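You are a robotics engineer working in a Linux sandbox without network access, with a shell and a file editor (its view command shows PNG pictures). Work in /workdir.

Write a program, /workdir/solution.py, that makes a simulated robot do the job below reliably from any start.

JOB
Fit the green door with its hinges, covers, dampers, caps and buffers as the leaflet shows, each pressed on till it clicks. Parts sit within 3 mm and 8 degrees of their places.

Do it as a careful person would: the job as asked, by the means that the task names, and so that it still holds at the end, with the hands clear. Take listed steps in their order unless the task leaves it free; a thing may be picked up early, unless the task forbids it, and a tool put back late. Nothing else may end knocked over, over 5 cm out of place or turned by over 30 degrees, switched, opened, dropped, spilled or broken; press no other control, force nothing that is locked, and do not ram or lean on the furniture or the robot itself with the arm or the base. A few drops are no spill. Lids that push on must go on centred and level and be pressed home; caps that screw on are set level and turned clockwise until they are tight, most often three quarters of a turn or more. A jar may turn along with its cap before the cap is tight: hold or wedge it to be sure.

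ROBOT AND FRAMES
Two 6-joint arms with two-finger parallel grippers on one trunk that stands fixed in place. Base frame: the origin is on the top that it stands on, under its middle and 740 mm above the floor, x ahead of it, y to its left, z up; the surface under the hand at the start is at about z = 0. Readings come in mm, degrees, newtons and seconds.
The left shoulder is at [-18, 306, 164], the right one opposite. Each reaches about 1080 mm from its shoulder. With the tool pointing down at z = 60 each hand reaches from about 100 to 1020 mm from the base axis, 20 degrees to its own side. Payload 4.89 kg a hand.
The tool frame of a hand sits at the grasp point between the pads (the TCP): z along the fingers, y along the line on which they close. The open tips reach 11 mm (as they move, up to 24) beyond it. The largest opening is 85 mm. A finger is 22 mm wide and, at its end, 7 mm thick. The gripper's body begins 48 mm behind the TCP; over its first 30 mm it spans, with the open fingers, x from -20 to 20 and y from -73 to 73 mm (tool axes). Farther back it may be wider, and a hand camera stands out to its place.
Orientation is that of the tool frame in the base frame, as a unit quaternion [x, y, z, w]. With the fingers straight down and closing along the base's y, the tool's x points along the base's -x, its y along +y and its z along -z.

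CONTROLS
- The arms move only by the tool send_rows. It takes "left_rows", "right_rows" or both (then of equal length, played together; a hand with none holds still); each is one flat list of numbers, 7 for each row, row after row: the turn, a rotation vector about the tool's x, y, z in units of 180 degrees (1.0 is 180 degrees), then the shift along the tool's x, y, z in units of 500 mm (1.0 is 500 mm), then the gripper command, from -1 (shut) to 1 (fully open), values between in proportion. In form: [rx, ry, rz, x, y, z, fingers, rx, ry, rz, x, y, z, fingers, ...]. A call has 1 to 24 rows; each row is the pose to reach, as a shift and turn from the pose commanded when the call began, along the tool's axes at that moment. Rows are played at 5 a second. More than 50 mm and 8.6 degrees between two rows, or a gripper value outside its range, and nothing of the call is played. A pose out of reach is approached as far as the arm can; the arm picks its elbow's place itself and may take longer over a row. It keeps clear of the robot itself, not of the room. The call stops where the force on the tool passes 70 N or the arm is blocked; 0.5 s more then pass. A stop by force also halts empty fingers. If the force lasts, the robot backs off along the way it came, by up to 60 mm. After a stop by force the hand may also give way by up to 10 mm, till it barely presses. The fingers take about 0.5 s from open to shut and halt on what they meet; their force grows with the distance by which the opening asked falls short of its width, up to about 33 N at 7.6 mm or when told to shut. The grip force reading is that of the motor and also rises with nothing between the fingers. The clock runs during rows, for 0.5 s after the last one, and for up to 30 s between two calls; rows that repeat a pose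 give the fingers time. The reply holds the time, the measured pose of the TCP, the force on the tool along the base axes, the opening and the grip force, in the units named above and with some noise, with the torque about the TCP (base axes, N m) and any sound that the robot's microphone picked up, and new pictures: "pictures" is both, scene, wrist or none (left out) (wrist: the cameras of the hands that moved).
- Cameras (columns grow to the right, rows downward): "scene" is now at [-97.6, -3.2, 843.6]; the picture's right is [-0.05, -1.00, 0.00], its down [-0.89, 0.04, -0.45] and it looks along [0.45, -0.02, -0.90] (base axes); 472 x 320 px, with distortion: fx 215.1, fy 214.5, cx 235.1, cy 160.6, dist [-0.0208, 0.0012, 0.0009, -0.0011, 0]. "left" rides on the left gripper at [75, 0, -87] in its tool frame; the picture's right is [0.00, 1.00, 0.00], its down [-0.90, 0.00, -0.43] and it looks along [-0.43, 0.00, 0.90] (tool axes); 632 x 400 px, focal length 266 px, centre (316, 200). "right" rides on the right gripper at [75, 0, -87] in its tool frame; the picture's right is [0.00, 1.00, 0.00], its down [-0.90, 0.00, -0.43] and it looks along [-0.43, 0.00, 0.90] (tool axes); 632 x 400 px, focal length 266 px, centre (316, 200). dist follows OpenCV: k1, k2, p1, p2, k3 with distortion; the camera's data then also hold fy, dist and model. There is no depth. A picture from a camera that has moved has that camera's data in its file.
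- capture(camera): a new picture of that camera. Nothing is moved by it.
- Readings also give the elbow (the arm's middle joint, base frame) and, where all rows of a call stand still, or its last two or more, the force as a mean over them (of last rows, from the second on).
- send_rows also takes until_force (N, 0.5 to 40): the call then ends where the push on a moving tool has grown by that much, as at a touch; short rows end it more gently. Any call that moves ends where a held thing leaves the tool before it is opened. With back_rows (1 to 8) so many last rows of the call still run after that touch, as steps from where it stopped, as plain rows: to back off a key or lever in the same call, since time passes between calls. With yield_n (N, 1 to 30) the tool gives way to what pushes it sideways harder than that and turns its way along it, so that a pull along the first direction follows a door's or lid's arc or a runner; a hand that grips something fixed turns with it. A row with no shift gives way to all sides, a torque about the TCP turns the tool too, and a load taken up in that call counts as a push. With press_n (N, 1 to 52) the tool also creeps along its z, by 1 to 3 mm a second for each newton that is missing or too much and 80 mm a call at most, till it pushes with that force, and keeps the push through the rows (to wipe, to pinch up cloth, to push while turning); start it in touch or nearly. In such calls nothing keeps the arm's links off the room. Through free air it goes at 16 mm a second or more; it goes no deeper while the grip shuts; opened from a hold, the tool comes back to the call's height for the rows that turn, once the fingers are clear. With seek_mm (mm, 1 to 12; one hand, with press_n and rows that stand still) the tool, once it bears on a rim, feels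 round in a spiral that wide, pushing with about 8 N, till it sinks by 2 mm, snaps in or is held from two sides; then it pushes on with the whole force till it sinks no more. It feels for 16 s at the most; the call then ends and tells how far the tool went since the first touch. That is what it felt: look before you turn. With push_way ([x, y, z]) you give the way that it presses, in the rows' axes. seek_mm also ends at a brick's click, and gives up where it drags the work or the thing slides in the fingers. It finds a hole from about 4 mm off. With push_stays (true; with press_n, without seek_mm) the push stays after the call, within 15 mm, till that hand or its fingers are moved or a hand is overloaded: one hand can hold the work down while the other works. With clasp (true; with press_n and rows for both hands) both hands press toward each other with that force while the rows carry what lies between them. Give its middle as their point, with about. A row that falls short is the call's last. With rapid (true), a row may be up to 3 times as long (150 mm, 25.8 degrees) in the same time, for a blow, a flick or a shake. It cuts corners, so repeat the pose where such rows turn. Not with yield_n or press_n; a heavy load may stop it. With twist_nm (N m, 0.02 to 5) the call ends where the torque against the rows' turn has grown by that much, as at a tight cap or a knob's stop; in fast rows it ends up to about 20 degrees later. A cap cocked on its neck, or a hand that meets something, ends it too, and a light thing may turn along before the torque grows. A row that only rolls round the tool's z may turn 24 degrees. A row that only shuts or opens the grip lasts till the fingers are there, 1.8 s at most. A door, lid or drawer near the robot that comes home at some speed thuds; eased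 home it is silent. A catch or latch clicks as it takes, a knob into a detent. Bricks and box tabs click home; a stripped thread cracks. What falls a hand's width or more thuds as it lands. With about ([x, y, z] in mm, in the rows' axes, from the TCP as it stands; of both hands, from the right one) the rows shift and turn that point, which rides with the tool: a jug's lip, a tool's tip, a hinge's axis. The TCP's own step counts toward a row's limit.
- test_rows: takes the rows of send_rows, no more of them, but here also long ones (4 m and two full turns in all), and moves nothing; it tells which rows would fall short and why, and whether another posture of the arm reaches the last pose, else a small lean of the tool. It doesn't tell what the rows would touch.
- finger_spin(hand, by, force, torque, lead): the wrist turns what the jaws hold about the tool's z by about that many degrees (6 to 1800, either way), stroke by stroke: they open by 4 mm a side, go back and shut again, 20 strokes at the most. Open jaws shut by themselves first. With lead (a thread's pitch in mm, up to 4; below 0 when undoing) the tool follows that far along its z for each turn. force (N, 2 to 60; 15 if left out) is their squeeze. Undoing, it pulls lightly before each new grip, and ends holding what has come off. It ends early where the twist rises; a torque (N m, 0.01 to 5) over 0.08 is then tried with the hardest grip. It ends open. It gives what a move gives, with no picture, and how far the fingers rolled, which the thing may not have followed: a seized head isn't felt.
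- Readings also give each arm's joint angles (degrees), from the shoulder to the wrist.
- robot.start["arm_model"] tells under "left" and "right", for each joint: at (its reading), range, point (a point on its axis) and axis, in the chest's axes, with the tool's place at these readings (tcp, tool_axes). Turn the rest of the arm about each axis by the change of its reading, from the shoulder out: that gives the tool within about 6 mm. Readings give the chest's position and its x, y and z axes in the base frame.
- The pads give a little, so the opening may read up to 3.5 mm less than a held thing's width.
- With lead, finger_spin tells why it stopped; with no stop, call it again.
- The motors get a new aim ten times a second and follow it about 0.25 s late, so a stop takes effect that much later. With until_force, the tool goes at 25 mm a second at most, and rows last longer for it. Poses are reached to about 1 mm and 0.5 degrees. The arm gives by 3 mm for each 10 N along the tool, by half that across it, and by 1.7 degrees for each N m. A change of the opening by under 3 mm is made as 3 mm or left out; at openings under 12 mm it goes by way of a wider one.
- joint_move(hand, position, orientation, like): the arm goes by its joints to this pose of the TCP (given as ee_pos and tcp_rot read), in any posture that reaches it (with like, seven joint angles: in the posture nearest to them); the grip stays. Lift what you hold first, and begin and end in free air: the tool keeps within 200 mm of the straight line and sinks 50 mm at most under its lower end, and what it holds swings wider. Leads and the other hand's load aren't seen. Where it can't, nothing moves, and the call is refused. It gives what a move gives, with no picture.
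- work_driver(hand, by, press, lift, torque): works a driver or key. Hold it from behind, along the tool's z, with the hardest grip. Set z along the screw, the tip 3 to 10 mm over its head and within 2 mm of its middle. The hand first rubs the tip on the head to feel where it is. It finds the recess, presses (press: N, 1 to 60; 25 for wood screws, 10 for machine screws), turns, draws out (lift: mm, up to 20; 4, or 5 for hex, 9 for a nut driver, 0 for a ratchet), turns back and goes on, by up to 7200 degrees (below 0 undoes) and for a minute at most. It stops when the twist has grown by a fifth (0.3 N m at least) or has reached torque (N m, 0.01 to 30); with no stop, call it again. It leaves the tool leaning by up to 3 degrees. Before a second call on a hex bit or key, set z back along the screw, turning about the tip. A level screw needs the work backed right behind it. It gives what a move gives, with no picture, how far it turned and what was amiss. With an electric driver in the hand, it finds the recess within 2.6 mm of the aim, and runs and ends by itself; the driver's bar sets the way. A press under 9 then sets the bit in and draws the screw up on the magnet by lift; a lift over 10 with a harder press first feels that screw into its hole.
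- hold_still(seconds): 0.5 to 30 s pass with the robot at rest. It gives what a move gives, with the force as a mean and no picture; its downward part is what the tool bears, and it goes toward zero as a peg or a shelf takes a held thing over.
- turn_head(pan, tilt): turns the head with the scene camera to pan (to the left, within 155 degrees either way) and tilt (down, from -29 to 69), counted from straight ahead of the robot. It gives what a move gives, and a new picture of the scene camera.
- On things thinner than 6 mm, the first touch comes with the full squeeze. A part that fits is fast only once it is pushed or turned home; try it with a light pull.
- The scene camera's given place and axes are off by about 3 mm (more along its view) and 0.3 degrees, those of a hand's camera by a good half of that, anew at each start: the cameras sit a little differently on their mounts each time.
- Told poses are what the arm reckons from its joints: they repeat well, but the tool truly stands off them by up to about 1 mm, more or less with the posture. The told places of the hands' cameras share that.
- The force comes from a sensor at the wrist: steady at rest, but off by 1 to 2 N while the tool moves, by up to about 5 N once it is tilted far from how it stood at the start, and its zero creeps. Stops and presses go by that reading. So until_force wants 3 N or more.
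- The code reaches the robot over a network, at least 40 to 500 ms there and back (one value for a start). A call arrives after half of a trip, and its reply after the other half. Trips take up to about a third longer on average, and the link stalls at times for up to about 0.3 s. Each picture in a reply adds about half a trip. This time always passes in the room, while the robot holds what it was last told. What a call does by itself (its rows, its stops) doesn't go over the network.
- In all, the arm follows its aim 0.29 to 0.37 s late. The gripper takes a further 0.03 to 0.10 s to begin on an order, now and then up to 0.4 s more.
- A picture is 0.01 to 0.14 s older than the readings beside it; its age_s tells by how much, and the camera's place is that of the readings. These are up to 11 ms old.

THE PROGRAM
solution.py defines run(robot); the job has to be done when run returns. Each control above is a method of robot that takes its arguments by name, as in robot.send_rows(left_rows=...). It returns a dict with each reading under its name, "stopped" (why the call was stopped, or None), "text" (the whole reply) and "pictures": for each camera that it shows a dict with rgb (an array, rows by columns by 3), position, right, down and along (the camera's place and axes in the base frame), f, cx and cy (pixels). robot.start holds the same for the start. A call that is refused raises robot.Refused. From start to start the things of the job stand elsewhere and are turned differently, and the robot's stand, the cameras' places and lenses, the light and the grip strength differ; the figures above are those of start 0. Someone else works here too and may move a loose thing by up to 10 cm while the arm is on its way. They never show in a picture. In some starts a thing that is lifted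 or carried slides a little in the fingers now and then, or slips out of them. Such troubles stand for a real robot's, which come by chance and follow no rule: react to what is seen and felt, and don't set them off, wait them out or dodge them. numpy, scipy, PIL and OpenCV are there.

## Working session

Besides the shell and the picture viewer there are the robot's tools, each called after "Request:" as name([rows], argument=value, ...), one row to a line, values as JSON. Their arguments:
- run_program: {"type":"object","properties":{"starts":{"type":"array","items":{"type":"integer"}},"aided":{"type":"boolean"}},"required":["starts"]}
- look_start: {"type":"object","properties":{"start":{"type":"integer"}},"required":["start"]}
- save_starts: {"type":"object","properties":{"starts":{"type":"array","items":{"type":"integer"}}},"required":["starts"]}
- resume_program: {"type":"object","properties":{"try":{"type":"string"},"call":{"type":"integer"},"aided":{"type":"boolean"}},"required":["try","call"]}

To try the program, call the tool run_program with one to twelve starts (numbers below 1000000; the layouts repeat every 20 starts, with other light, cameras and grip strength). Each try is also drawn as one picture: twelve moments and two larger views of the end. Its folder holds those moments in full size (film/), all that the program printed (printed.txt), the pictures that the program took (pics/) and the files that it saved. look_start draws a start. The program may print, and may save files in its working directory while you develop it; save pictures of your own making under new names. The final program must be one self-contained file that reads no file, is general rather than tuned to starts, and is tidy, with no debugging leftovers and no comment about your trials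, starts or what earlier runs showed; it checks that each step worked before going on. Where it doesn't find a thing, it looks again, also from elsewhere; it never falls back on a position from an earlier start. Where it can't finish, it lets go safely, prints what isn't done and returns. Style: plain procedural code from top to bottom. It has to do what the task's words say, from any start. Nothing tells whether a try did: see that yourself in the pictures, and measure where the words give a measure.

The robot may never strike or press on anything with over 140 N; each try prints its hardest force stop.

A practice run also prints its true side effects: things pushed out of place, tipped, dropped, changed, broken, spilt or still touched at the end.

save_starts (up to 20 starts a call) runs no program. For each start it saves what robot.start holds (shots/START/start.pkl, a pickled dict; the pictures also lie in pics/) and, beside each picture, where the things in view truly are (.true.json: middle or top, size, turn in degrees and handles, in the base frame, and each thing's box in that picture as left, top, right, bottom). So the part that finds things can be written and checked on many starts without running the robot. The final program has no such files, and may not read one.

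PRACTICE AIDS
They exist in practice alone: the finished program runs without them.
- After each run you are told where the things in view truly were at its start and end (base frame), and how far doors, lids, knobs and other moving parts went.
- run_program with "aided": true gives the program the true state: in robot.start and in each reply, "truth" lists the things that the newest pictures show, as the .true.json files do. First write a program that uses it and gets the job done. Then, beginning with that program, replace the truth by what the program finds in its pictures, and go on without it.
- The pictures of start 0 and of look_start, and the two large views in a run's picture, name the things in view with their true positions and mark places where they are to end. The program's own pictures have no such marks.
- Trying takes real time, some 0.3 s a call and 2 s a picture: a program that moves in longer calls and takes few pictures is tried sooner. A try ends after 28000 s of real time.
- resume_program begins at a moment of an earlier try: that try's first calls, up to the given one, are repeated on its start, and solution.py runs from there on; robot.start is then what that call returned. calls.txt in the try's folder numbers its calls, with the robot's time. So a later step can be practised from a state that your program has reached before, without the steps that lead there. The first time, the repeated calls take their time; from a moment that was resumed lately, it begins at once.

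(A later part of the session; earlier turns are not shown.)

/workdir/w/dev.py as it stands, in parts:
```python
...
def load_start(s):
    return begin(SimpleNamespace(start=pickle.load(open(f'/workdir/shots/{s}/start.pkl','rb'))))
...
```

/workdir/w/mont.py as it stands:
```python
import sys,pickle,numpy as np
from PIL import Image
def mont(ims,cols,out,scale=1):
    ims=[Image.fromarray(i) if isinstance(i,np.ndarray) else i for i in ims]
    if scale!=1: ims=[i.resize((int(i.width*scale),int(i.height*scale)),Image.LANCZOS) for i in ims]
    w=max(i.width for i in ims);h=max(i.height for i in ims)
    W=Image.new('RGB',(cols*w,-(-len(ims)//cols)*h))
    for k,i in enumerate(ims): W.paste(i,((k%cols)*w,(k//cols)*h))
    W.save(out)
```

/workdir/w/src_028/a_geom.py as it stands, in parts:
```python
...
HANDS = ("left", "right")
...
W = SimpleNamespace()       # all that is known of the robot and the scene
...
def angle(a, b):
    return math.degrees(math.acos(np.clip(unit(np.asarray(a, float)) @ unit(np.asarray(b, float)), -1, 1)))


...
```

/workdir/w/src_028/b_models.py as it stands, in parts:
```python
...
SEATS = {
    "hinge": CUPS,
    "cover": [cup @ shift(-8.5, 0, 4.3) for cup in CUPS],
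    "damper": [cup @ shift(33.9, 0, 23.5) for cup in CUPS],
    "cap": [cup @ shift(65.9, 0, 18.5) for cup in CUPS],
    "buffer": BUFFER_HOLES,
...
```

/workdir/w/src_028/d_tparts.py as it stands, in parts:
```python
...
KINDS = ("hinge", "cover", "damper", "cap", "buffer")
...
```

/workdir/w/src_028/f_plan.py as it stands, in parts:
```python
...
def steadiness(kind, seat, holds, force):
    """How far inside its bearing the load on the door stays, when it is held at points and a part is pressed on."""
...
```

```bash
cd /workdir; sed -n '/== buffer c439/,$p' runs/028_start165/log.txt | cut -c1-190 | head -100; sed -n '/== buffer/,$p' runs/028_start168/log.txt | cut -c1-190 | head -70
```

```text
 == buffer c439 t787 setbacks 0
  [795 c443 v89] identify buffer l [471.9 491.7 16.][98.8 82.4 180.] moved 2.0 m0.73
  [795 c443 v89] plan_carry buffer to seat c47 l w8/28 t8 at [-20.   0. -14.] room 0 e2 -> r w14/26 t0 at [-0.  0. 25.] room 0 e3 lift 3 [388. -46.] HANDOVER cpu 14
  [823 c450 v90] come_down l short -0.0
  [825 c451 v90] close_on o7.2 f[1. 0. 0.]
  [841 c459 v92] check_hand 0.62x2 o7.2 d[-0.3 -0.1 -0.1][-0. 0. -0.] true-mine(tool) [ 0.6  0.1 -0.3]
  [850 c464 v92] come_down r short -0.1
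  [852 c465 v92] close_on o12.9 f[-4.  2.  1.]
  [861 c469 v93] check_hand 0.45 o13.2 d[-0.  0.1 0.][0. 0. -0.] true-mine(tool) [ 0.4 -0.2 -0.5]
  [861 c469 v93] track_door 0.76 d[0.2 -0.7 -0.][-0.6 1.6 -1.2]
  [861 c469 v93] plan_leave r w14/26 t2 at [-0. -0. 25.] room 0 e0 lift 3
  [861 c469 v93] hold_door None
  [864 c473 v95] check_hand 0.42 o13.2 d[-0.1 0.  0.][0. 0. -0.] true-mine(tool) [-0.  -0.7  0.1]
  [864 c473 v95] track_door 0.78 d[0.3 -0.2 0.9][0.2 0.5 -0.8]
  [870 c475 v95] come_down r short -0.3
Setback: the buffer is not seen to lie on its seat.
 == buffer c478 t873 setbacks 1
  [878 c482 v98] identify buffer r [385.7 -44.1 46.5][123.6 27.9  0.] moved 8.0 m0.65
  [878 c482 v98] track_door 0.62 d[-0.2 0.6 1.6][0.2 -0.5 -0.2]
  [878 c482 v98] plan_carry buffer to seat c8 r w14/34 t13 at [-1.  0. 26.] room 0 e2 -> r w14/26 t13 at [-1.  0. 26.] room 0 e5 lift 3 [386. -46.] cpu 1
  [900 c491 v99] come_down r short -0.1
  [902 c492 v99] close_on o13.5 f[-0.  0.  1.]
  [907 c496 v100] check_hand 0.54 o13.5 d[-0.1 0.4 -0.1][0. -0. 0.] true-mine(tool) [-0.5 -0.1  0.9]
  [907 c496 v100] track_door 0.68 d[-0.4 0.1 -0.][0. 0. 0.]
  [907 c496 v100] hold_door None
  [911 c500 v102] check_hand 0.57 o13.5 d[0.1 -0.1 0.1][-0. -0. 0.] true-mine(tool) [-0.3 -0.   0.2]
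  [911 c500 v102] track_door 0.69 d[0.4 -0. -0.][0. 0. -0.]
  [920 c505 v102] come_down r short 0.3
Setback: the buffer is not seen to lie on its seat.
 == buffer c508 t924 setbacks 2
  [928 c512 v105] identify buffer r [388. -48.8 46.9][-62.3 32.7  0.] moved 10.7 m0.76
  [928 c512 v105] track_door 0.52 d[-0.1 -0.2 -0.][-0. -0. -0.]
  [928 c512 v105] plan_carry buffer to seat c9 r w14/34 t3 at [-4.  0. 27.] room 0 e0 -> r w14/26 t28 at [-4.  0. 27.] room 0 e8 lift 3 [386. -46.] cpu 1
  [942 c519 v106] come_down r short -0.4
  [944 c520 v106] close_on o13.5 f[-1.  0.  0.]
  <c523> stopped in row 20 (right hand): the held thing left the tool; the commanded pose is now the measured one | 
Setback: the buffer has slipped from the fingers.
 == buffer c523 t952 setbacks 3
  [964 c531 v110] search_part [382.3 -48.2 46.5][-160.4  44.3  -5.]
  [970 c535 v112] identify buffer r [382.6 -48.1 46.8][-156.2  45.7  0.] moved 0.9 m0.74
  [970 c535 v112] track_door 0.69 d[0.2 -0.  0.][0.1 0. 0.]
  [970 c535 v112] plan_carry buffer to seat c14 r w14/34 t1 at [-9.  0. 25.] room 0 e1 -> r w14/26 t43 at [-9.  0. 25.] room 0 e12 lift 3 [386. -46.] cpu 1
  [983 c542 v113] come_down r short -0.2
  [985 c543 v113] close_on o14.1 f[-1.  0.  0.]
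  [991 c547 v114] check_hand 0.63 o14.1 d[0.1 0.4 0.][-0. 0. -0.] true-mine(tool) [-0.1  0.8  0.7]
  [991 c547 v114] track_door 0.62 d[-0.4 0.2 -0.][-0. -0. -0.]
  [991 c547 v114] hold_door None
  [994 c551 v116] check_hand 0.64 o14.1 d[0.1 0.1 0.][-0. -0. -0.] true-mine(tool) [0.  0.5 1.1]
  [994 c551 v116] track_door 0.64 d[0.3 -0.2 2.6][-0.  1. -0.7]
  [1003 c556 v116] come_down r short 1.0
Setback: the buffer is not seen to lie on its seat.
 == buffer c559 t1006 setbacks 0
  [1013 c563 v119] identify buffer r [258.5 -167.1  16.8][25.2  84.3 -180.] moved 2.5 m0.56
  [1013 c563 v119] plan_carry buffer to seat c54 r w8/28 t6 at [-20.   0. -14.] room 0 e4 -> l w14/26 t4 at [-0.  0. 25.] room 0 e7 lift 3 [346. 268.] HANDOVER cpu 11
  [1040 c571 v120] come_down r short -0.3
  [1042 c572 v120] close_on o7.5 f[-1.  1.  1.]
  [1061 c580 v122] check_hand 0.56x2 o7.5 d[1.  0.1 -0.2][-0. -0. -0.] true-mine(tool) [-0.1 -0.7  0.3]
  [1070 c585 v122] come_down l short 0.1
  [1072 c586 v122] close_on o12.9 f[-1.  0.  1.]
  [1081 c591 v123] check_hand 0.55 o13.2 d[0.1 -0.1 -0.1][-0. -0. -0.] true-mine(tool) [-0.1  0.1  0.1]
  [1081 c591 v123] track_door 0.76 d[-0.4 1.6 -0.][-0.2 0.  0.]
  [1094 c597 v123] come_down r short 7.0
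  [1096 c598 v123] hold_door (([-160. ,   19.5,   -5.1]), ([-3., -3., 15.]))
  [1099 c602 v125] check_hand 0.60 o13.2 d[-0. -0.1 0.][-0. -0. 0.] true-mine(tool) [ 0.3 -0.3  0.9]
  [1099 c602 v125] track_door 0.82 d[-1.7 0.7 -3.1][-0. -1.5 -2.5]
  [1108 c607 v125] come_down l short 0.1
  [1122 c616 v126] come_down l short 2.7
  [1127 c620 v126] press 0.7->-0.5 f[2. 1. 7.] clicks 1
  [1133 c625 v127] confirm buffer DONE clicked True
 == buffer c625 t1133 setbacks 4
  [1139 c629 v129] identify buffer r [385.5 -47.8 45.8][142.4  2.1 -18.8] moved 6.5 m0.59
  [1139 c629 v129] track_door 0.55 d[-0.5 -0.4 0.6][0.2 0.6 -1.9]
  [1139 c629 v129] plan_carry buffer to seat c22 r w14/26 t19 at [-0.  0. 27.] room 8 e11 -> r w14/26 t3 at [-0.  0. 27.] room 0 e0 [386. -46.] cpu 0
  [1157 c637 v130] come_down r short -0.2
  [1159 c638 v130] close_on o13.5 f[-2.  1.  0.]
  [1169 c643 v131] check_hand 0.44 o13.5 d[1.7 -0.1 -1.3][-0. 0. 0.] true-mine(tool) [ 1.   0.  -0.6]
  [1169 c643 v131] track_door 0.75 d[0.4 0.2 -0.][0.1 -0.  0.]
  [1169 c643 v131] plan_leave r w14/26 t3 at [-3.  0. 28.] room 0 e0
  [1169 c643 v131] hold_door None
  [1172 c647 v133] check_hand 0.51 o13.5 d[-0. 0. -0.][0. -0. -0.] true-mine(tool) [ 1.6 -0.3 -1.1]
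  [1172 c647 v133] track_door 0.76 d[-0.1 -0. -0.][-0. 0. 0.]
  [1182 c652 v133] come_down r short -0.3
  [1190 c658 v133] press -2.3->-9.4 f[-2. -7. 16.] clicks 1
  [1197 c663 v134] confirm buffer DONE clicked True
All parts are fitted.
dev: sim 1201.4 real 2423 cpu 113 views 135
 == buffer c449 t811 setbacks 0
  [817 c453 v97] identify buffer r [170.3 -182.8  15.2][-58.7 67.  0.] moved 1.7 m0.69
  [817 c453 v97] plan_carry buffer to seat c45 l w14/34 t22 at [-15.   0.  22.] room 2 e19 -> l w14/26 t45 at [-15.   0.  22.] room 0 e17 lift 5 [209. 255.] cpu 2
  [830 c458 v99] identify buffer l [169.5 -183.4  15.7][-59.8 71.5  0.] moved 1.6 m0.62
  [844 c465 v100] come_down l short 0.6
  [845 c466 v100] close_on o12.7 f[-1.  1.  1.]
  [854 c471 v101] check_hand 0.54 o12.7 d[0.1 0.3 0.3][0. 0. 0.] true-mine(tool) [0.3 0.1 0.8]
  [854 c471 v101] track_door 0.79 d[0.7 -0.5 0.][0.1 0. 0.]
  [854 c471 v101] hold_door None
  [858 c475 v103] check_hand 0.62 o12.7 d[0. 0.1 0.1][-0. -0. -0.] true-mine(tool) [ 0.  -0.8  1. ]
  [858 c475 v103] track_door 0.71 d[-0.2 0.1 0.][-0.1 -0. -0.]
  [867 c480 v103] come_down l short 0.7
Setback: the buffer is not seen to lie on its seat.
 == buffer c483 t870 setbacks 1
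  [876 c487 v106] identify buffer l [208.5 254.3 35.2][88.1 -5.5 -1.3] moved 5.5 m0.67
  [876 c487 v106] track_door 0.71 d[-0.1 0.8 0.][0.3 0. 0.]
  [889 c490 v106] hold_door None
  [896 c495 v106] come_down r short 2.8
  [903 c500 v106] press 0.7->-0.6 f[-1. -4. 16.] clicks 1
  [906 c503 v107] confirm buffer DONE clicked True
 == buffer c503 t906 setbacks 0
Setback: a buffer is not where it was thought to be.
 == buffer c508 t916 setbacks 1
  [929 c516 v113] search_part [153.3 201.6  6.7][25.  71.8 -102.9]
  [936 c520 v115] identify buffer l [153.7 201.5  6.8][-50.7 90. 180.] moved 1.3 m0.64
  [936 c520 v115] plan_carry buffer to seat NONE cpu 2
  [936 c520 v115] plan_carry buffer ASIDE c49 l w14/18 t15 at [-23.   0.   9.] room 23 e28 -> l w14/26 t15 at [-23.   0.   9.] room 0 e5 [241.  94.] cpu 2
  [936 c520 v115] plan_carry buffer to seat NONE cpu 2
  [936 c520 v115] plan_carry buffer ASIDE c48 l w14/18 t15 at [-23.   0.   9.] room 23 e27 -> l w14/26 t15 at [-23.   0.   9.] room 0 e6 [262. 114.] cpu 2
  [936 c520 v115] plan_carry buffer to seat NONE cpu 2
  [936 c520 v115] plan_carry buffer ASIDE c49 l w14/18 t15 at [-23.   0.   9.] room 23 e28 -> l w14/26 t15 at [-23.   0.   9.] room 0 e5 [261.  94.] cpu 2
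  [960 c527 v116] come_down l short -0.3
  [962 c528 v116] close_on o12.7 f[-0.  0.  1.]
  [969 c533 v117] check_hand 0.50 o12.7 d[-0.4 0.5 -0.9][0. 0. 0.] true-mine(tool) [ 1.3  0.3 -0.3]
  [978 c538 v117] come_down l short 1.5
 == buffer c540 t982 setbacks 2
  [988 c544 v119] identify buffer l [242.  95.4 41.2][-92.4  90. -180.] moved 1.3 m0.75
  [988 c544 v119] plan_carry buffer to seat c47 l w8/28 t0 at [-20.   0. -14.] room 0 e1 -> r w14/26 t0 at [-0.  0. 25.] room 0 e3 lift 3 [198. -62.] HANDOVER cpu 2
  [1008 c552 v120] come_down l short 0.3
  [1010 c553 v120] close_on o7.1 f[-0. -0.  1.]
  [1028 c561 v122] check_hand 0.62x2 o7.1 d[-0.2 -0.  0.1][0. 0. 0.] true-mine(tool) [-0.3 -0.2  0.4]
  [1037 c566 v122] come_down r short 0.0
  [1039 c567 v122] close_on o12.7 f[ 3.  1. -1.]
  [1046 c571 v123] check_hand 0.41 o12.7 d[-0.4 -0.3 -2.2][-0. 0. 0.] true-mine(tool) [ 1.1 -0.6 -2.4]
  [1046 c571 v123] track_door 0.72 d[-1.3 -0.1 -0.][-0.3 0. -0.]
  [1046 c571 v123] plan_leave r w14/26 t0 at [ 1.  0. 28.] room 0 e0
  [1046 c571 v123] hold_door None
  [1050 c575 v125] check_hand 0.53 o12.7 d[-0.1 -0.3 0.1][-0. 0. 0.] true-mine(tool) [ 0.8 -1.1 -2.2]
  [1050 c575 v125] track_door 0.74 d[-0.3 0.1 -0.][-0. -0. -0.]
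  [1059 c580 v125] come_down r short 7.4
  <c581> stopped in row 3 (right hand): it sank and bears again, or is held from two sides; the commanded pose is now the measured one | time_s: 1062.0 left_ee_pos: [287.4, 143.4, 154.1] lef
  [1062 c581 v125] feel_in moved [ 0.6 -1.2 -8.1]
  [1065 c584 v126] confirm buffer DONE clicked True
All parts are fitted.
dev: sim 1071.6 real 2087 cpu 113 views 127
```

```bash
cd /workdir; cat > /tmp/t6.py <<'E'
exec(open('/workdir/w/dev.py').read())
res={k:[] for k in KINDS}
tilts=[]
for r in sorted(glob.glob('/workdir/runs/02[678]_start*')):
    if not os.path.exists(r+'/dev.pkl'): continue
    d=pickle.load(open(r+'/dev.pkl','rb'))
    if not hasattr(W,'camera'): load_start(0)
    last={}
    for x in d['views']:
        st=pickle.loads(x['state']); h=x['camera']
        if h not in HANDS: continue
        f=st['reading'][h+'_contact_force'][2]
        if st['load'][h] is None: last[h]=f
        elif h in last: res[st['load'][h].kind].append(f-last.pop(h))
    vars(W).update(pickle.loads(d['log'][0][2])); d0=W.door.copy(); W.bearing=None
    m=[]
    for y in (0,10,20,30):
        steadiness('cap',SEATS['cap'][0],np.zeros((1,2)),0)
        e=W.bearing[1]; m.append(round(-(e[:,:2]@(0,y)+e[:,2]).max()))
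    tl=max(angle(pickle.loads(x['state'])['door'][:3,Z],d0[:3,Z]) for x in d['views'][20:])
    print(os.path.basename(r),m,round(tl,1))
for k,v in res.items(): print(k,len(v),np.median(v),np.std(v))
E
python3 /tmp/t6.py
```

```text
026_start101 [50, 59, 58, 48] 0.0
026_start102 [74, 64, 54, 44] 0.0
026_start106 [41, 49, 57, 65] 0.0
026_start107 [63, 72, 65, 55] 0.0
026_start108 [86, 76, 66, 56] 0.0
026_start109 [62, 72, 76, 66] 0.0
026_start112 [71, 61, 51, 41] 0.1
026_start114 [63, 72, 76, 66] 0.0
026_start115 [86, 76, 66, 56] 0.0
026_start118 [34, 42, 50, 48] 0.5
026_start128 [86, 76, 66, 56] 0.0
026_start137 [14, 5, -3, -12] 0.5
027_start140 [86, 76, 66, 56] 0.0
027_start141 [50, 59, 58, 49] 0.0
027_start142 [75, 65, 55, 45] 0.0
027_start143 [86, 76, 66, 56] 0.6
027_start144 [36, 36, 27, 18] 0.0
027_start145 [54, 44, 34, 24] 2.7
027_start149 [62, 72, 76, 66] 0.0
027_start150 [71, 72, 72, 66] 0.6
027_start154 [63, 73, 76, 66] 0.0
027_start156 [12, 2, -8, -18] 0.0
027_start157 [14, 5, -3, -12] 0.0
027_start159 [69, 79, 76, 66] 0.0
028_start154 [63, 72, 76, 66] 0.6
028_start157 [14, 5, -3, -12] 0.0
028_start160 [89, 79, 69, 59] 0.0
028_start161 [49, 58, 58, 49] 0.0
028_start162 [75, 65, 55, 45] 0.0
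028_start163 [89, 79, 69, 59] 0.0
028_start164 [36, 36, 27, 18] 0.0
028_start165 [54, 44, 34, 24] 3.6
028_start166 [41, 49, 57, 65] 0.0
028_start167 [64, 73, 65, 55] 0.0
028_start168 [89, 79, 69, 59] 0.0
028_start169 [62, 71, 76, 66] 0.0
hinge 73 -0.6000000000000001 0.6631948128037345
cover 76 0.04999999999999999 0.5615986160418901
damper 82 -0.30000000000000004 0.8674641497837381
cap 77 0.0 0.7685481226962846
buffer 160 0.0 1.3508549087059647
```

View /workdir/runs/028_start165/film.png

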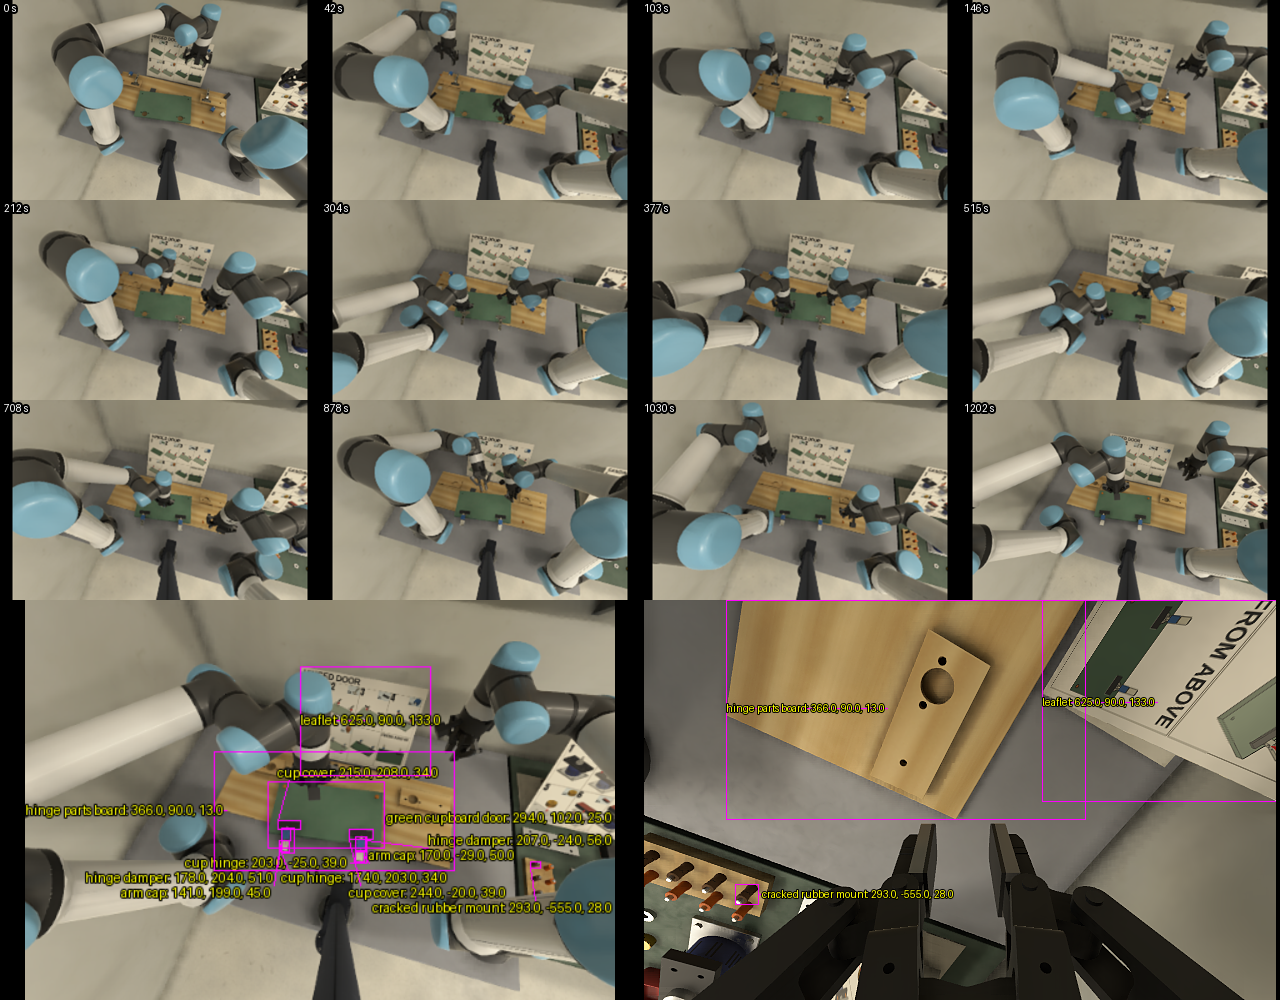

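```bash
cd /workdir; grep -n "track_door\|hold_door\|confirm\|press \|calibrate" runs/028_start165/log.txt | cut -c1-150 | head -60; ls runs/028_start165/film
```

```text
1:  [66 c42 v19] calibrate 0.81 door [293.2 101.2 34.3][97.4 0.1 0.1] rise 0.9
9:  [124 c60 v23] track_door 0.82 d[0. -0.1 -0.][-0. -0. -0.]
10:  [124 c60 v23] hold_door None
12:  [128 c64 v25] track_door 0.89 d[0.1 -0.1 -0.][-0. 0. 0.]
14:  [139 c70 v26] hold_door None
16:  [153 c79 v26] press 0.2->-1.4 f[-4.  5. 20.] clicks 1
17:  [156 c82 v27] confirm hinge DONE clicked True
24:  [196 c101 v31] track_door 0.66 d[-0.4 0.3 0.][0. 0. 0.]
27:  [216 c109 v31] hold_door (([ 19.8, -80.6,   0.1]), ([-4.,  2., 18.]))
29:  [221 c113 v33] track_door 0.71 d[-0.1 0.  0.][-0.1 0. -0.]
35:  [271 c136 v34] press 0.7->-4.6 f[-2. -1. 15.] clicks 0
36:  [286 c145 v36] track_door 0.72 d[0.1 -0.9 -0.][0.1 0. 0.]
41:  [292 c149 v38] track_door 0.81 d[-0.1 -0.1 -0.][-0. -0. 0.]
43:  [312 c158 v38] hold_door (([-159.2,  -40.2,   -0.5]), ([-4.,  0., 16.]))
45:  [321 c163 v38] press 0.6->-1.0 f[-5.  3. 18.] clicks 1
46:  [327 c168 v39] confirm hinge DONE clicked True
53:  [356 c184 v43] track_door 0.77 d[0.1 -0.2 -0.][0.1 -0. -0.]
55:  [367 c191 v43] hold_door (([-160.2,  -40.5,   -0.8]), ([-4., -3., 16.]))
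57:  [371 c195 v45] track_door 0.79 d[-0.  0.1 -0.][0.1 -0.  0.]
59:  [384 c203 v45] press 0.9->-0.4 f[-4.  2. 16.] clicks 1
60:  [394 c210 v46] confirm cover DONE clicked True
67:  [418 c224 v50] track_door 0.76 d[-0.5 0. -0.][-0.2 -0. -0.]
68:  [418 c224 v50] hold_door None
70:  [422 c228 v52] track_door 0.74 d[-0.4 -0.1 -0.][-0. -0. 0.]
72:  [436 c236 v52] press 0.5->-1.2 f[-1. -2. 14.] clicks 1
73:  [442 c241 v53] confirm cover DONE clicked True
80:  [482 c260 v57] track_door 0.82 d[1.2 0.8 0.9][-0.1 1.3 -2.4]
83:  [495 c267 v57] hold_door (([-119.8,  -80. ,   -7.5]), ([-3., -3., 16.]))
85:  [498 c271 v59] track_door 0.81 d[-2.  1.  6.2][0.1 -2.5 -1.3]
88:  [513 c280 v59] press 0.9->-0.5 f[-2.  5. 15.] clicks 1
89:  [524 c288 v60] confirm damper DONE clicked True
96:  [558 c305 v64] track_door 0.63 d[-0.5 1.1 0.7][-0.4 1.1 -2.4]
99:  [570 c312 v64] hold_door (([119.7, -80.1,  -2.1]), ([-4.,  1., 15.]))
101:  [573 c316 v66] track_door 0.65 d[-1.8 1.  1.5][0. -2.1 -1.3]
103:  [587 c324 v66] press 1.2->0.0 f[-3. -3. 14.] clicks 1
104:  [596 c331 v67] confirm damper DONE clicked True
111:  [631 c348 v71] track_door 0.65 d[0.4 0.6 -0.6][0.  1.3 -2.2]
113:  [642 c355 v71] hold_door (([119.9, -61.1,  -1.6]), ([-1.,  3., 18.]))
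115:  [645 c359 v73] track_door 0.66 d[1.9 -1.1 2.7][0. 2.1 1.4]
117:  [658 c367 v73] press 1.2->-1.1 f[-7.  1. 10.] clicks 1
118:  [668 c374 v74] confirm cap DONE clicked True
125:  [700 c388 v78] track_door 0.79 d[1.2 0.7 -0.9][0.2 1.5 -1.9]
140:  [742 c412 v84] track_door 0.68 d[0.3 -0.  0.][0.1 0. 0.]
142:  [761 c420 v84] hold_door (([-120.2,  -59.9,   -5.4]), ([-4., -3., 16.]))
144:  [764 c424 v86] track_door 0.74 d[1.9 -0.8 7.6][-0.  2.4 1.]
147:  [779 c433 v86] press 1.4->-0.2 f[-3.  1. 14.] clicks 1
148:  [787 c439 v87] confirm cap DONE clicked True
158:  [861 c469 v93] track_door 0.76 d[0.2 -0.7 -0.][-0.6 1.6 -1.2]
160:  [861 c469 v93] hold_door None
162:  [864 c473 v95] track_door 0.78 d[0.3 -0.2 0.9][0.2 0.5 -0.8]
167:  [878 c482 v98] track_door 0.62 d[-0.2 0.6 1.6][0.2 -0.5 -0.2]
172:  [907 c496 v100] track_door 0.68 d[-0.4 0.1 -0.][0. 0. 0.]
173:  [907 c496 v100] hold_door None
175:  [911 c500 v102] track_door 0.69 d[0.4 -0. -0.][0. 0. -0.]
180:  [928 c512 v105] track_door 0.52 d[-0.1 -0.2 -0.][-0. -0. -0.]
189:  [970 c535 v112] track_door 0.69 d[0.2 -0.  0.][0.1 0. 0.]
194:  [991 c547 v114] track_door 0.62 d[-0.4 0.2 -0.][-0. -0. -0.]
195:  [991 c547 v114] hold_door None
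197:  [994 c551 v116] track_door 0.64 d[0.3 -0.2 2.6][-0.  1. -0.7]
209:  [1081 c591 v123] track_door 0.76 d[-0.4 1.6 -0.][-0.2 0.  0.]
00_0s.png
01_42s.png
02_103s.png
03_146s.png
04_212s.png
05_304s.png
06_377s.png
07_515s.png
08_708s.png
09_878s.png
10_1030s.png
11_1202s.png
```

```bash
cd /workdir; cat > /tmp/t7.py <<'E'
exec(open('/workdir/w/dev.py').read())
for r in sorted(glob.glob('/workdir/runs/02[678]_start*')):
    if not os.path.exists(r+'/dev.pkl'): continue
    d=pickle.load(open(r+'/dev.pkl','rb'))
    last=None; out=[]
    for i,x in enumerate(d['views']):
        for o in x['truth'] or ():
            if o['name']=='hinge parts board':
                c=np.array(o['centre'][:2],float)
                if last is not None and norm(c-last)>2.5: out.append((i,x['tag'],(c-last).round()))
                last=c
    if out: print(os.path.basename(r),out)
E
python3 /tmp/t7.py
```

```text
(no output)
```

```bash
cd /workdir; cat > /tmp/t7.py <<'E'
exec(open('/workdir/w/dev.py').read())
for r in sorted(glob.glob('/workdir/runs/02[678]_start*')):
    if not os.path.exists(r+'/dev.pkl'): continue
    d=pickle.load(open(r+'/dev.pkl','rb'))
    last=None; out=[]
    for i,x in enumerate(d['views'][20:],20):
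        c=pickle.loads(x['state'])['board'][:2,3]
        if last is not None and norm(c-last)>3: out.append((i,x['tag'],(c-last).round()))
        last=c
    if out: print(os.path.basename(r),out)
d=pickle.load(open('/workdir/runs/028_start166/dev.pkl','rb'))
for i,x in enumerate(d['views']):
    for o in x['truth'] or ():
        if 'board' in o['name'] and 'door' not in o['name']: print(i,o['centre'],o.get('turn'),end=' | ')
E
python3 /tmp/t7.py; sed -n '/== hinge/,/== cover/p' runs/028_start166/log.txt | cut -c1-190 | head -60
```

```text
026_start101 [(47, 'cover', array([ 1., -3.]))]
026_start137 [(98, 'buffer', array([2., 2.]))]
0 [357.0, 104.0, 13.0] None | 1 [357.0, 104.0, 13.0] None | 4 [357.0, 104.0, 13.0] None | 6 [357.0, 104.0, 13.0] None | 7 [357.0, 104.0, 13.0] None | 8 [357.0, 104.0, 13.0] None | 10 [357.0, 104.0, 13.0] None | 11 [357.0, 104.0, 13.0] None | 12 [357.0, 104.0, 13.0] None | 13 [357.0, 104.0, 13.0] None | 14 [357.0, 104.0, 13.0] None | 15 [357.0, 104.0, 13.0] None | 16 [357.0, 104.0, 13.0] None | 17 [357.0, 104.0, 13.0] None | 18 [357.0, 104.0, 13.0] None | 19 [357.0, 104.0, 13.0] None | 20 [357.0, 104.0, 13.0] None | 21 [357.0, 104.0, 13.0] None | 22 [357.0, 104.0, 13.0] None | 23 [357.0, 104.0, 13.0] None | 24 [357.0, 104.0, 13.0] None | 25 [357.0, 104.0, 13.0] None | 26 [356.0, 104.0, 13.0] None | 27 [356.0, 104.0, 13.0] None | 28 [356.0, 104.0, 13.0] None | 29 [357.0, 104.0, 13.0] None | 30 [357.0, 104.0, 13.0] None | 31 [357.0, 104.0, 13.0] None | 32 [357.0, 104.0, 13.0] None | 33 [357.0, 104.0, 13.0] None | 34 [357.0, 104.0, 13.0] None | 35 [357.0, 104.0, 13.0] None | 36 [357.0, 104.0, 13.0] None | 37 [357.0, 104.0, 13.0] None | 38 [357.0, 104.0, 13.0] None | 39 [357.0, 104.0, 13.0] None | 40 [357.0, 104.0, 13.0] None | 41 [357.0, 104.0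, 13.0] None | 42 [357.0, 104.0, 13.0] None | 43 [357.0, 104.0, 13.0] None | 44 [357.0, 104.0, 13.0] None | 45 [357.0, 104.0, 13.0] None | 46 [357.0, 104.0, 13.0] None | 47 [357.0, 104.0, 13.0] None | 48 [357.0, 104.0, 13.0] None | 49 [357.0, 104.0, 13.0] None | 50 [357.0, 104.0, 13.0] None | 51 [357.0, 104.0, 13.0] None | 52 [357.0, 104.0, 13.0] None | 53 [357.0, 104.0, 13.0] None | 54 [357.0, 104.0, 13.0] None | 55 [357.0, 104.0, 13.0] None | 56 [357.0, 104.0, 13.0] None | 57 [357.0, 104.0, 13.0] None | 58 [357.0, 104.0, 13.0] None | 59 [357.0, 104.0, 13.0] None | 60 [357.0, 104.0, 13.0] None | 61 [357.0, 104.0, 13.0] None | 62 [357.0, 104.0, 13.0] None | 63 [357.0, 104.0, 13.0] None | 64 [357.0, 104.0, 13.0] None | 65 [357.0, 104.0, 13.0] None | 66 [357.0, 104.0, 13.0] None | 67 [357.0, 104.0, 13.0] None | 68 [357.0, 104.0, 13.0] None | 69 [357.0, 104.0, 13.0] None | 70 [357.0, 104.0, 13.0] None | 71 [357.0, 104.0, 13.0] None | 72 [357.0, 104.0, 13.0] None | 73 [357.0, 104.0, 13.0] None | 74 [357.0, 104.0, 13.0] None | 75 [357.0, 104.0, 13.0] None | 76 [357.0, 104.0, 13.0] None | 77 [357.0, 104.0, 13.0] None | 78 [357.0, 104.0, 13.0] None | 79 [357.0, 104.0, 13.0] None | 80 [357.0, 104.0, 13.0] None | 81 [357.0, 104.0, 13.0] None | 82 [357.0, 104.0, 13.0] None | 83 [357.0, 104.0, 13.0] None | 84 [357.0, 104.0, 13.0] None | 85 [357.0, 104.0, 13.0] None | 86 [357.0, 104.0, 13.0] None | 87 [357.0, 104.0, 13.0] None | 88 [357.0, 104.0, 13.0] None | 89 [357.0, 104.0, 13.0] None | 90 [357.0, 104.0, 13.0] None | 91 [357.0, 104.0, 13.0] None | 92 [357.0, 104.0, 13.0] None | 93 [357.0, 104.0, 13.0] None | 94 [357.0, 104.0, 13.0] None | 95 [357.0, 104.0, 13.0] None | 96 [357.0, 104.0, 13.0] None | 97 [357.0, 104.0, 13.0] None | 98 [357.0, 104.0, 13.0] None | 99 [357.0, 104.0, 13.0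] None | 100 [357.0, 104.0, 13.0] None | 101 [357.0, 104.0, 13.0] None | 102 [357.0, 104.0, 13.0] None | 103 [357.0, 104.0, 13.0] None | 104 [357.0, 104.0, 13.0] None | 105 [357.0, 104.0, 13.0] None | 106 [357.0, 104.0, 13.0] None | 107 [357.0, 104.0, 13.0] None | 108 [358.0, 104.0, 13.0] None |  == hinge c44 t71 setbacks 0
  [101 c48 v21] identify hinge r [352.4 -172.3  24.6][-78.1 15.8  2.] moved 0.6 m0.75
  [101 c48 v21] plan_carry hinge to seat c10 r w16/36 t2 at [26.  0. 35.] room 0 e0 -> r w16/28 t13 at [26.  0. 35.] room 0 e6 [413. 166.] cpu 5
  [122 c56 v22] come_down r short -0.3
  [124 c57 v22] close_on o15.9 f[1. 1. 1.]
  [137 c63 v23] check_hand 0.71 o15.9 d[-0.1 0.6 -0.2][-0. -0.1 0.] true-mine(tool) [-0.2 -0.2 -0.9]
  [137 c63 v23] track_door 0.84 d[0.1 0.1 0.][-0. -0. 0.]
  [137 c63 v23] hold_door None
  [142 c68 v25] check_hand 0.72 o15.9 d[0.2 -0.1 0.][-0. -0.2 0.] true-mine(tool) [-0.3 -0.3 -1.3]
  [142 c68 v25] track_door 0.90 d[-0.2 0.1 0.][0. -0. -0.]
  [150 c73 v25] come_down r short 11.8
  <c74> None | time_s: 167.8 left_ee_pos: [516.2, 484.7, 244.2] left_tcp_rot: [-0.396, 0.918, 0.002, -0.001] left_contact_force: [-0.1, 0.3, -0.3] left_mean force: [0.11, 0.18, -0.3] left_to
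  [168 c74 v25] feel_in moved [-1.9 -2.4 -9.4]
Setback: the hinge is not seen to lie on its seat.
 == hinge c80 t175 setbacks 1
  [183 c85 v28] identify hinge l [410.7 161.6 30.2][94.6 2.5 -0.2] moved 3.7 m0.68
  [183 c85 v28] track_door 0.70 d[-5.1 -1.5 0.][-1.7 0.  0.]
  [186 c86 v28] hold_door None
  [193 c91 v28] come_down l short 2.9
  [199 c95 v28] press 1.0->-0.5 f[-6.  1. 19.] clicks 1
  [202 c98 v29] confirm hinge DONE clicked True
 == hinge c98 t202 setbacks 0
  [207 c102 v31] identify hinge l [228.3 326.3 24.6][86.3 16.7 -0.5] moved 1.2 m0.65
  [207 c102 v31] plan_carry hinge to seat c37 r w16/36 t28 at [21.  0. 25.] room 0 e20 -> r w16/28 t43 at [21.  0. 25.] room 0 e16 [181. 144.] cpu 0
  [219 c107 v33] identify hinge r [227.8 327.1 24.7][86.4 16.2 -0.1] moved 1.4 m0.76
  [230 c114 v34] come_down r short 0.2
  [232 c115 v34] close_on o15.9 f[-1.  0.  1.]
  [237 c119 v35] check_hand 0.51 o15.9 d[0.4 0.4 -4.1][0. -2.3 -0.] true-mine(tool) [-1.4 -0.4 -0.2]
  [237 c119 v35] track_door 0.82 d[0.4 1.8 0.][-0.1 0.  0.]
  [237 c119 v35] plan_leave r w16/28 t41 at [22. -0. 28.] room 0 e0
  [253 c126 v35] come_down l short 11.9
  [255 c127 v35] hold_door (([100.2,  19.8,  -0.3]), ([-4.,  2., 17.]))
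  [258 c131 v37] check_hand 0.53 o15.9 d[0.1 0.2 0.2][-0. -0. -0.] true-mine(tool) [-1.2 -0.3 -0.2]
  [258 c131 v37] track_door 0.54 d[0.4 -0.3 0.][0.1 -0.  0.]
  [265 c136 v37] come_down r short 13.2
  <c137> stopped in row 3 (right hand): it sank and bears again, or is held from two sides; the commanded pose is now the measured one | time_s: 268.0 left_ee_pos: [399.7, 108.5, 55.0] left_
  [268 c137 v37] feel_in moved [ -0.4  -0.9 -10.1]
  [282 c146 v38] come_down r short 3.3
  [289 c151 v38] press 1.3->-0.5 f[-3. -6. 23.] clicks 1
  [295 c156 v39] confirm hinge DONE clicked True
 == cover c156 t295 setbacks 0
```

```bash
cd /workdir; cat src/a_geom.py; sed -n 1,160p src/c_arm.py; cat build.sh; ./build.sh; python3 - <<'E'
import ast,re,collections
s=open('/workdir/solution.py').read(); t=ast.parse(s)
names=collections.Counter(n.id for n in ast.walk(t) if isinstance(n,ast.Name) and isinstance(n.ctx,ast.Load))
for n in t.body:
    if isinstance(n,ast.FunctionDef):
        if not names[n.name]: print('unused fn',n.name)
        loads={x.id for x in ast.walk(n) if isinstance(x,ast.Name) and isinstance(x.ctx,ast.Load)}
        for x in ast.walk(n):
            if isinstance(x,ast.Name) and isinstance(x.ctx,ast.Store) and x.id not in loads and x.id!='_': print('unused local',n.name,x.id)
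            if isinstance(x,ast.arg) and x.arg not in loads: print('unused arg',n.name,x.arg)
    elif isinstance(n,ast.Assign):
        for x in ast.walk(n):
            if isinstance(x,ast.Name) and isinstance(x.ctx,ast.Store) and not names[x.id]: print('unused const',x.id)
    elif isinstance(n,(ast.Import,ast.ImportFrom)):
        for a in n.names:
            if not names[a.asname or a.name]: print('unused import',a.name)
import builtins
defined={n.name for n in ast.walk(t) if isinstance(n,(ast.FunctionDef,ast.ClassDef))}|{x.id for x in ast.walk(t) if isinstance(x,ast.Name) and isinstance(x.ctx,ast.Store)}|{x.arg for x in ast.walk(t) if isinstance(x,ast.arg)}|{a.asname or a.name for n in ast.walk(t) if isinstance(n,(ast.Import,ast.ImportFrom)) for a in n.names}|set(dir(builtins))
print('undefined',set(names)-defined)
E
```

```text
"""Fit a cupboard door with its hinges, covers, dampers, caps and buffers.

Lengths are in mm, angles in degrees, forces in newtons. A pose is a 4 x 4 matrix. A box is a
4 x 4 matrix that maps the cube from -1 to 1 onto it.
"""
import contextlib
import functools
import itertools
import math
from types import SimpleNamespace

import cv2
import numpy as np
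from numpy.linalg import inv, norm
from scipy.optimize import linprog
from scipy.spatial import ConvexHull
from scipy.spatial.transform import Rotation

X, Y, Z = 0, 1, 2
HANDS = ("left", "right")
OTHER = {"left": "right", "right": "left"}
W = SimpleNamespace()       # all that is known of the robot and the scene


class Setback(Exception):
    """A step did not work out; it may be tried again."""


class NoView(Setback):
    """No camera can be brought to where it would see a place."""


# ---------------------------------------------------------------- geometry

def turn(axis, degrees):
    a = np.radians(degrees)
    i, j = (axis + 1) % 3, (axis + 2) % 3
    T = np.zeros(np.shape(a) + (4, 4))
    T[..., axis, axis] = T[..., 3, 3] = 1
    T[..., i, i] = T[..., j, j] = np.cos(a)
    T[..., j, i] = np.sin(a)
    T[..., i, j] = -np.sin(a)
    return T


def shift(x, y, z):
    T = np.eye(4)
    T[:3, 3] = x, y, z
    return T


def spin(vector):
    T = np.eye(4)
    T[:3, :3] = Rotation.from_rotvec(vector, degrees=True).as_matrix()
    return T


def rotation_vector(T):
    return Rotation.from_matrix(T[..., :3, :3]).as_rotvec(degrees=True)


def put(T, points):
    return np.asarray(points, float) @ T[:3, :3].T + T[:3, 3]


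def unit(v):
    return v / (norm(v, axis=-1, keepdims=True) + 1e-12)


def angle(a, b):
    return math.degrees(math.acos(np.clip(unit(np.asarray(a, float)) @ unit(np.asarray(b, float)), -1, 1)))


def heading(T):
    return math.degrees(math.atan2(T[1, 0], T[0, 0]))


def apart(A, B):
    """Distance and angle between two poses."""
    return norm(A[:3, 3] - B[:3, 3]), norm(rotation_vector(inv(A) @ B))


def box(x0, x1, y0, y1, z0, z1):
    return shift((x0 + x1) / 2, (y0 + y1) / 2, (z0 + z1) / 2) @ np.diag(
        [abs(x1 - x0) / 2, abs(y1 - y0) / 2, abs(z1 - z0) / 2, 1])


CUBE = np.array(list(itertools.product((-1.0, 1.0), repeat=3)))
NO_BOXES = np.zeros((0, 4, 4))
DOWN = np.diag([-1.0, 1, -1, 1])        # the tool with its fingers straight down
UP = np.array([0.0, 0, 1])


def corners(boxes):
    return CUBE @ boxes[..., :3, :3].swapaxes(-1, -2) + boxes[..., None, :3, 3]


def widened(boxes, by):
    """The boxes, grown sideways by that much."""
    half, wide = norm(boxes[:, :3, :3], axis=1, keepdims=True), boxes.copy()
    wide[:, :3, :3] *= 1 + by * (1 - np.abs(boxes[:, Z:3, :3]) / half) / half
    return wide


def point_gaps(points, boxes):
    """Distance of each point from each box, negative inside."""
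    half = norm(boxes[:, :3, :3], axis=1)
    axes = (boxes[:, :3, :3] / half[:, None]).transpose(1, 0, 2)
    local = (points @ axes.reshape(3, -1)).reshape(points.shape[:-1] + half.shape)
    out = np.abs(local - np.einsum("mi,imj->mj", boxes[:, :3, 3], axes)) - half
    over = np.maximum(out, 0)
    return np.sqrt(np.einsum("...i,...i", over, over)) + np.minimum(out.max(-1), 0)


def box_gap(A, B, far=25.0):
    """The least gap between two sets of boxes (by separating axes), up to `far`."""
    if not len(A) or not len(B):
        return far
    radius = norm(A[:, :3, :3], axis=(1, 2))
    i, j = np.nonzero(point_gaps(A[:, :3, 3], B) < radius[:, None] + far)
    if not len(i):
        return far
    a, b = A[i, :3, :3], B[j, :3, :3]
    ea, eb = a.swapaxes(1, 2), b.swapaxes(1, 2)
    axes = unit(np.concatenate([ea, eb, np.cross(ea[:, :, None], eb[:, None]).reshape(-1, 9, 3)], 1))
    gap = (np.abs(axes @ (A[i, :3, 3:] - B[j, :3, 3:]))[..., 0]
           - np.abs(axes @ a).sum(2) - np.abs(axes @ b).sum(2))
    return min(far, np.where(norm(axes, axis=2) > 0.99, gap, -np.inf).max(1).min())


def crossings(starts, ways, boxes):
    """After what multiple of its way each ray enters each box and leaves it."""
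    back = inv(boxes)
    start = starts @ back[:, :3, :3].swapaxes(1, 2) + back[:, None, :3, 3]
    way = ways @ back[:, :3, :3].swapaxes(1, 2) + 1e-12
    a, b = (-1 - start) / way, (1 - start) / way
    return np.minimum(a, b).max(2), np.maximum(a, b).min(2)


def clearances(points, boxes):
    """How high each point is over the boxes below it; it may seem to be sunk into one a little."""
    enter, leave = crossings(points, -UP[None], boxes)
    return np.where((enter < leave) & (enter > -4), enter, 99).min(0)


def behind_boxes(points, eye, boxes):
    """Which of the points are hidden from the eye by one of the boxes."""
    if not len(boxes) or not len(points):
        return np.zeros(len(points), bool)
    middle = points.mean(0)
    line = eye + np.linspace(0, 1, 12)[:, None] * (middle - eye)
    slack = norm(points - middle, axis=1).max() + norm(middle - eye) / 20
    enter, leave = crossings(eye[None], points - eye, boxes[point_gaps(line, boxes).min(0) < slack])
    return (np.maximum(enter, 0) < np.minimum(leave, 1)).any(0)
# ---------------------------------------------------------------- the arms

# The left arm; the right one is its mirror image.
SHOULDER = np.array([60.0, 420, 164])
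UPPER_ARM, FOREARM, SIDE_STEP, WRIST, TOOL = 425.0, 392.0, 134.0, 100.0, 242.0
JOINT_LOW = np.array([-100.0, -75, 12, -20, 22, -171])
JOINT_HIGH = np.array([150.0, 105, 157, 265, 158, 171])
MIRROR = np.diag([1.0, -1, 1, 1])
FULL_OPEN = 85.0

# Balls round each link: their middles in the link's frame, and their radii.
LINK_BALLS = [
    [(0, 0, -150, 94), (0, 0, -108, 94), (0, 0, -25, 72), (0, 0, 0, 76), (0, -50, 0, 64), (0, -134, 0, 80)],
    [(0, -138, z, 62 if z < 100 else 52) for z in range(50, 400, 45)]
    + [(0, -s, UPPER_ARM, 58) for s in (7, 55, 105, 150, 190)],
    [(0, -7, z, 42) for z in range(70, 380, 38)] + [(0, -s, FOREARM, 43) for s in (-15, 20, 60, 100)],
    [(x, 0, 0, 43) for x in (-12, 25, 65, 105)],
    [(0, 0, z, 42) for z in (-262, -225, -195, -165, -140, -118)],
]
FIXED_BALLS = 4
RADII = np.array([ball[3] for link in LINK_BALLS for ball in link], float)
LINK_OF = np.array([i for i, link in enumerate(LINK_BALLS) for _ in link])


def tip_reach(opening):
    """How far the fingertips stand beyond the tool's origin."""
    return math.sqrt(57.15 ** 2 - (opening / 2 - 5.35) ** 2) - 32.7


def gripper_boxes(opening):
    half, tip = opening / 2, tip_reach(opening)

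    def link(y0, z0, y1, z1, thickness, width):
        length = math.hypot(y1 - y0, z1 - z0)
        return shift(0, y0, z0) @ turn(X, math.degrees(math.atan2(y0 - y1, z1 - z0))) @ box(
            -width / 2, width / 2, -thickness / 2, thickness / 2, -5, length + 5)

    elbow = np.interp(opening, (0, 23, 50, 85), (54, 58, 61, 63)), np.interp(opening, (0, 85), (-62, -85))
    finger = np.array([
        box(-11, 11, half, half + 6.5, tip - 38, tip), box(-8, 8, half + 6.5, half + 13, tip - 38, tip - 6),
        box(-14, 14, half + 1, half + 31, tip - 52, tip - 38),
        link(half + 25, tip - 47, *elbow, 14, 26), link(half + 7.5, tip - 48, 13, -80, 12, 39)])
    body = [box(-16, 16, -42, 42, -102, -47), box(-36, 36, -36, 36, -156, -102), box(-57, -30, -18, 18, -119, -81),
            box(61, 96, -16, 16, -114, -82), box(36, 66, -8, 8, -126, -102)]
    return np.concatenate([finger, turn(Z, 180) @ finger, body])


def hand_balls(opening, load=None):
    """Balls round the gripper and the part that it carries, in the tool's frame."""
    half, tip = opening / 2, tip_reach(opening)
    balls = [(0, 0, -75, 36), (75, 0, -100, 26), (48, 0, -114, 16), (-28, 0, -100, 34)]
    for side in (-1, 1):
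        balls += [(0, side * (41 + half / 7), tip - 99, 28), (0, side * (half + 17), tip - 53, 22),
                  (0, side * (half + 5), tip - 23, 16), (0, side * (half + 1), tip - 11, 17)]
    if load is not None:
        m = MODELS[load.kind]
        cells = np.floor((m.at - m.middle) / 24 + 0.5)
        for cell in np.unique(cells, axis=0):
            points = m.at[(cells == cell).all(1)]
            middle = (points.min(0) + points.max(0)) / 2
            balls.append((*put(load.in_hand, middle), norm(points - middle, axis=1).max()))
    return np.array(balls)


def link_frames(hand, q):
    q = np.asarray(q, float)
    base = shift(*SHOULDER) @ turn(Z, -q[..., 0])
    upper = base @ turn(Y, q[..., 1])
    fore = upper @ shift(0, 0, UPPER_ARM) @ turn(Y, q[..., 2])
    wrist = fore @ shift(0, -SIDE_STEP, FOREARM) @ turn(Y, -q[..., 3])
    tool = wrist @ shift(WRIST, 0, 0) @ turn(X, q[..., 4] - 90) @ turn(Z, q[..., 5]) @ DOWN @ shift(0, 0, TOOL)
    frames = [base, upper, fore, wrist, tool]
    return frames if hand == "left" else [MIRROR @ f for f in frames[:4]] + [MIRROR @ tool @ MIRROR]


def solve_arm(hand, T, limits=True):
    """The joint angles for a tool pose, or None."""
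    if hand == "right":
        T = MIRROR @ T @ MIRROR
    wrist = T[:3, 3] - TOOL * T[:3, Z] - SHOULDER
    out = math.hypot(wrist[X], wrist[Y])
    if out < SIDE_STEP + (30 if limits else 0):
        return None
    swing = -math.degrees(math.atan2(wrist[Y], wrist[X]) + math.asin(SIDE_STEP / out))
    M = turn(Z, swing) @ T @ DOWN
    pitch = math.atan2(M[0, 2], M[2, 2])
    x = math.sqrt(out ** 2 - SIDE_STEP ** 2) - WRIST * math.cos(pitch)
    z = wrist[Z] + WRIST * math.sin(pitch)
    c = (x * x + z * z - UPPER_ARM ** 2 - FOREARM ** 2) / (2 * UPPER_ARM * FOREARM)
    if abs(c) > 1:
        return None
    elbow = math.acos(c)
    lift = math.atan2(x, z) - math.atan2(FOREARM * math.sin(elbow), UPPER_ARM + FOREARM * c)
    q = np.r_[swing, np.degrees([lift, elbow, lift + elbow - pitch, math.acos(np.clip(M[1, 2], -1, 1)),
                                 math.atan2(M[1, 0], M[1, 1])])]
    if q[0] < JOINT_LOW[0] - 30:
        q[0] += 360
    return q if not limits or ((q > JOINT_LOW) & (q < JOINT_HIGH)).all() else None


def arm_balls(hand, q, extra):
    """Middles and radii of the balls round an arm and its hand, for one or many postures."""
    frames = link_frames(hand, q)
    local = [np.array(link, float) for link in LINK_BALLS] + [extra]
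    middles = [b[:, :3] @ f[..., :3, :3].swapaxes(-1, -2) + f[..., None, :3, 3]
               for b, f in zip(local, frames + frames[-1:])]
    return np.concatenate(middles, -2), np.r_[RADII, extra[:, 3]]


def ball_gap(a, ra, b, rb):
    squares = (a * a).sum(-1)[..., None] + (b * b).sum(-1)[..., None, :] - 2 * a @ b.swapaxes(-1, -2)
    return (np.sqrt(np.maximum(squares, 0)) - ra[:, None] - rb).min((-1, -2))


def arm_gap(hand, q, extra, boxes, other=None, hand_too=True):
    """The least gap of an arm from the boxes, itself, the other arm's balls and postures that it has balked at."""
    middles, radii = arm_balls(hand, q, extra)
    link = np.r_[LINK_OF, np.full(len(extra), 5)]
    moving = (link > 0) & ((link < 5) | hand_too)
    gap = (point_gaps(middles[..., moving, :], boxes).min(-1) - radii[moving]).min(-1)
    for near, far in ((link <= 1, link >= 3), (link == 2, link == 5)):
        gap = np.minimum(gap, W.daring + ball_gap(middles[..., near, :], radii[near], middles[..., far, :], radii[far]))
    if other is not None:
        gap = np.minimum(gap, W.daring + ball_gap(middles, radii, *other))
    for balked in W.balked[hand]:
        gap = np.minimum(gap, 2 * np.abs(q - balked).max(-1))
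    return gap


def tool_pose(hand):
    T = shift(*W.reading[hand + "_ee_pos"])
    T[:3, :3] = Rotation.from_quat(W.reading[hand + "_tcp_rot"]).as_matrix()
    return T


def posture(hand):
    q = solve_arm(hand, tool_pose(hand), limits=False)
    read = np.delete(W.reading[hand + "_joint angles"], 2)
    return read if q is None or np.abs(q - read).max() > 5 else q


def opening(hand):
    return W.reading[hand + "_opening"]


def force(hand):
    return np.array(W.reading[hand + "_contact_force"], float)


def standing_balls(hand):
    middles, radii = arm_balls(hand, posture(hand), hand_balls(opening(hand), W.load[hand]))
    return middles, radii + np.r_[np.where(LINK_OF > 0, 18, 0), np.full(len(radii) - len(LINK_OF), 8)]


@functools.cache
def base_balls(hand, count=FIXED_BALLS):
    """The part of an arm that stays where it is, however the arm moves; with more balls, its shoulder at rest too."""
    middles, radii = arm_balls(hand, (10, -5, 110, 105, 90, 0), hand_balls(0))
    return middles[:count], radii[:count]

#!/bin/bash
# build.sh            -> clean solution.py ; build.sh dev [experiment.py] -> with hooks
cd /workdir
python3 - "$@" <<'P'
import glob,sys
parts=[open(f).read().strip('\n') for f in sorted(glob.glob('src/[a-z]_*.py'))]
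if len(sys.argv)>1:
    parts+= [open(f).read().strip('\n') for f in ['w/hooks.py']+sys.argv[2:]]
open('solution.py','w').write('\n\n\n'.join(parts)+'\n')
P
python3 -c "import ast;ast.parse(open('solution.py').read())" && wc -l solution.py
2543 solution.py
unused const _
unused fn run
undefined set()
```

```bash
cd /workdir; ./build.sh dev
```

```text
2667 solution.py
```

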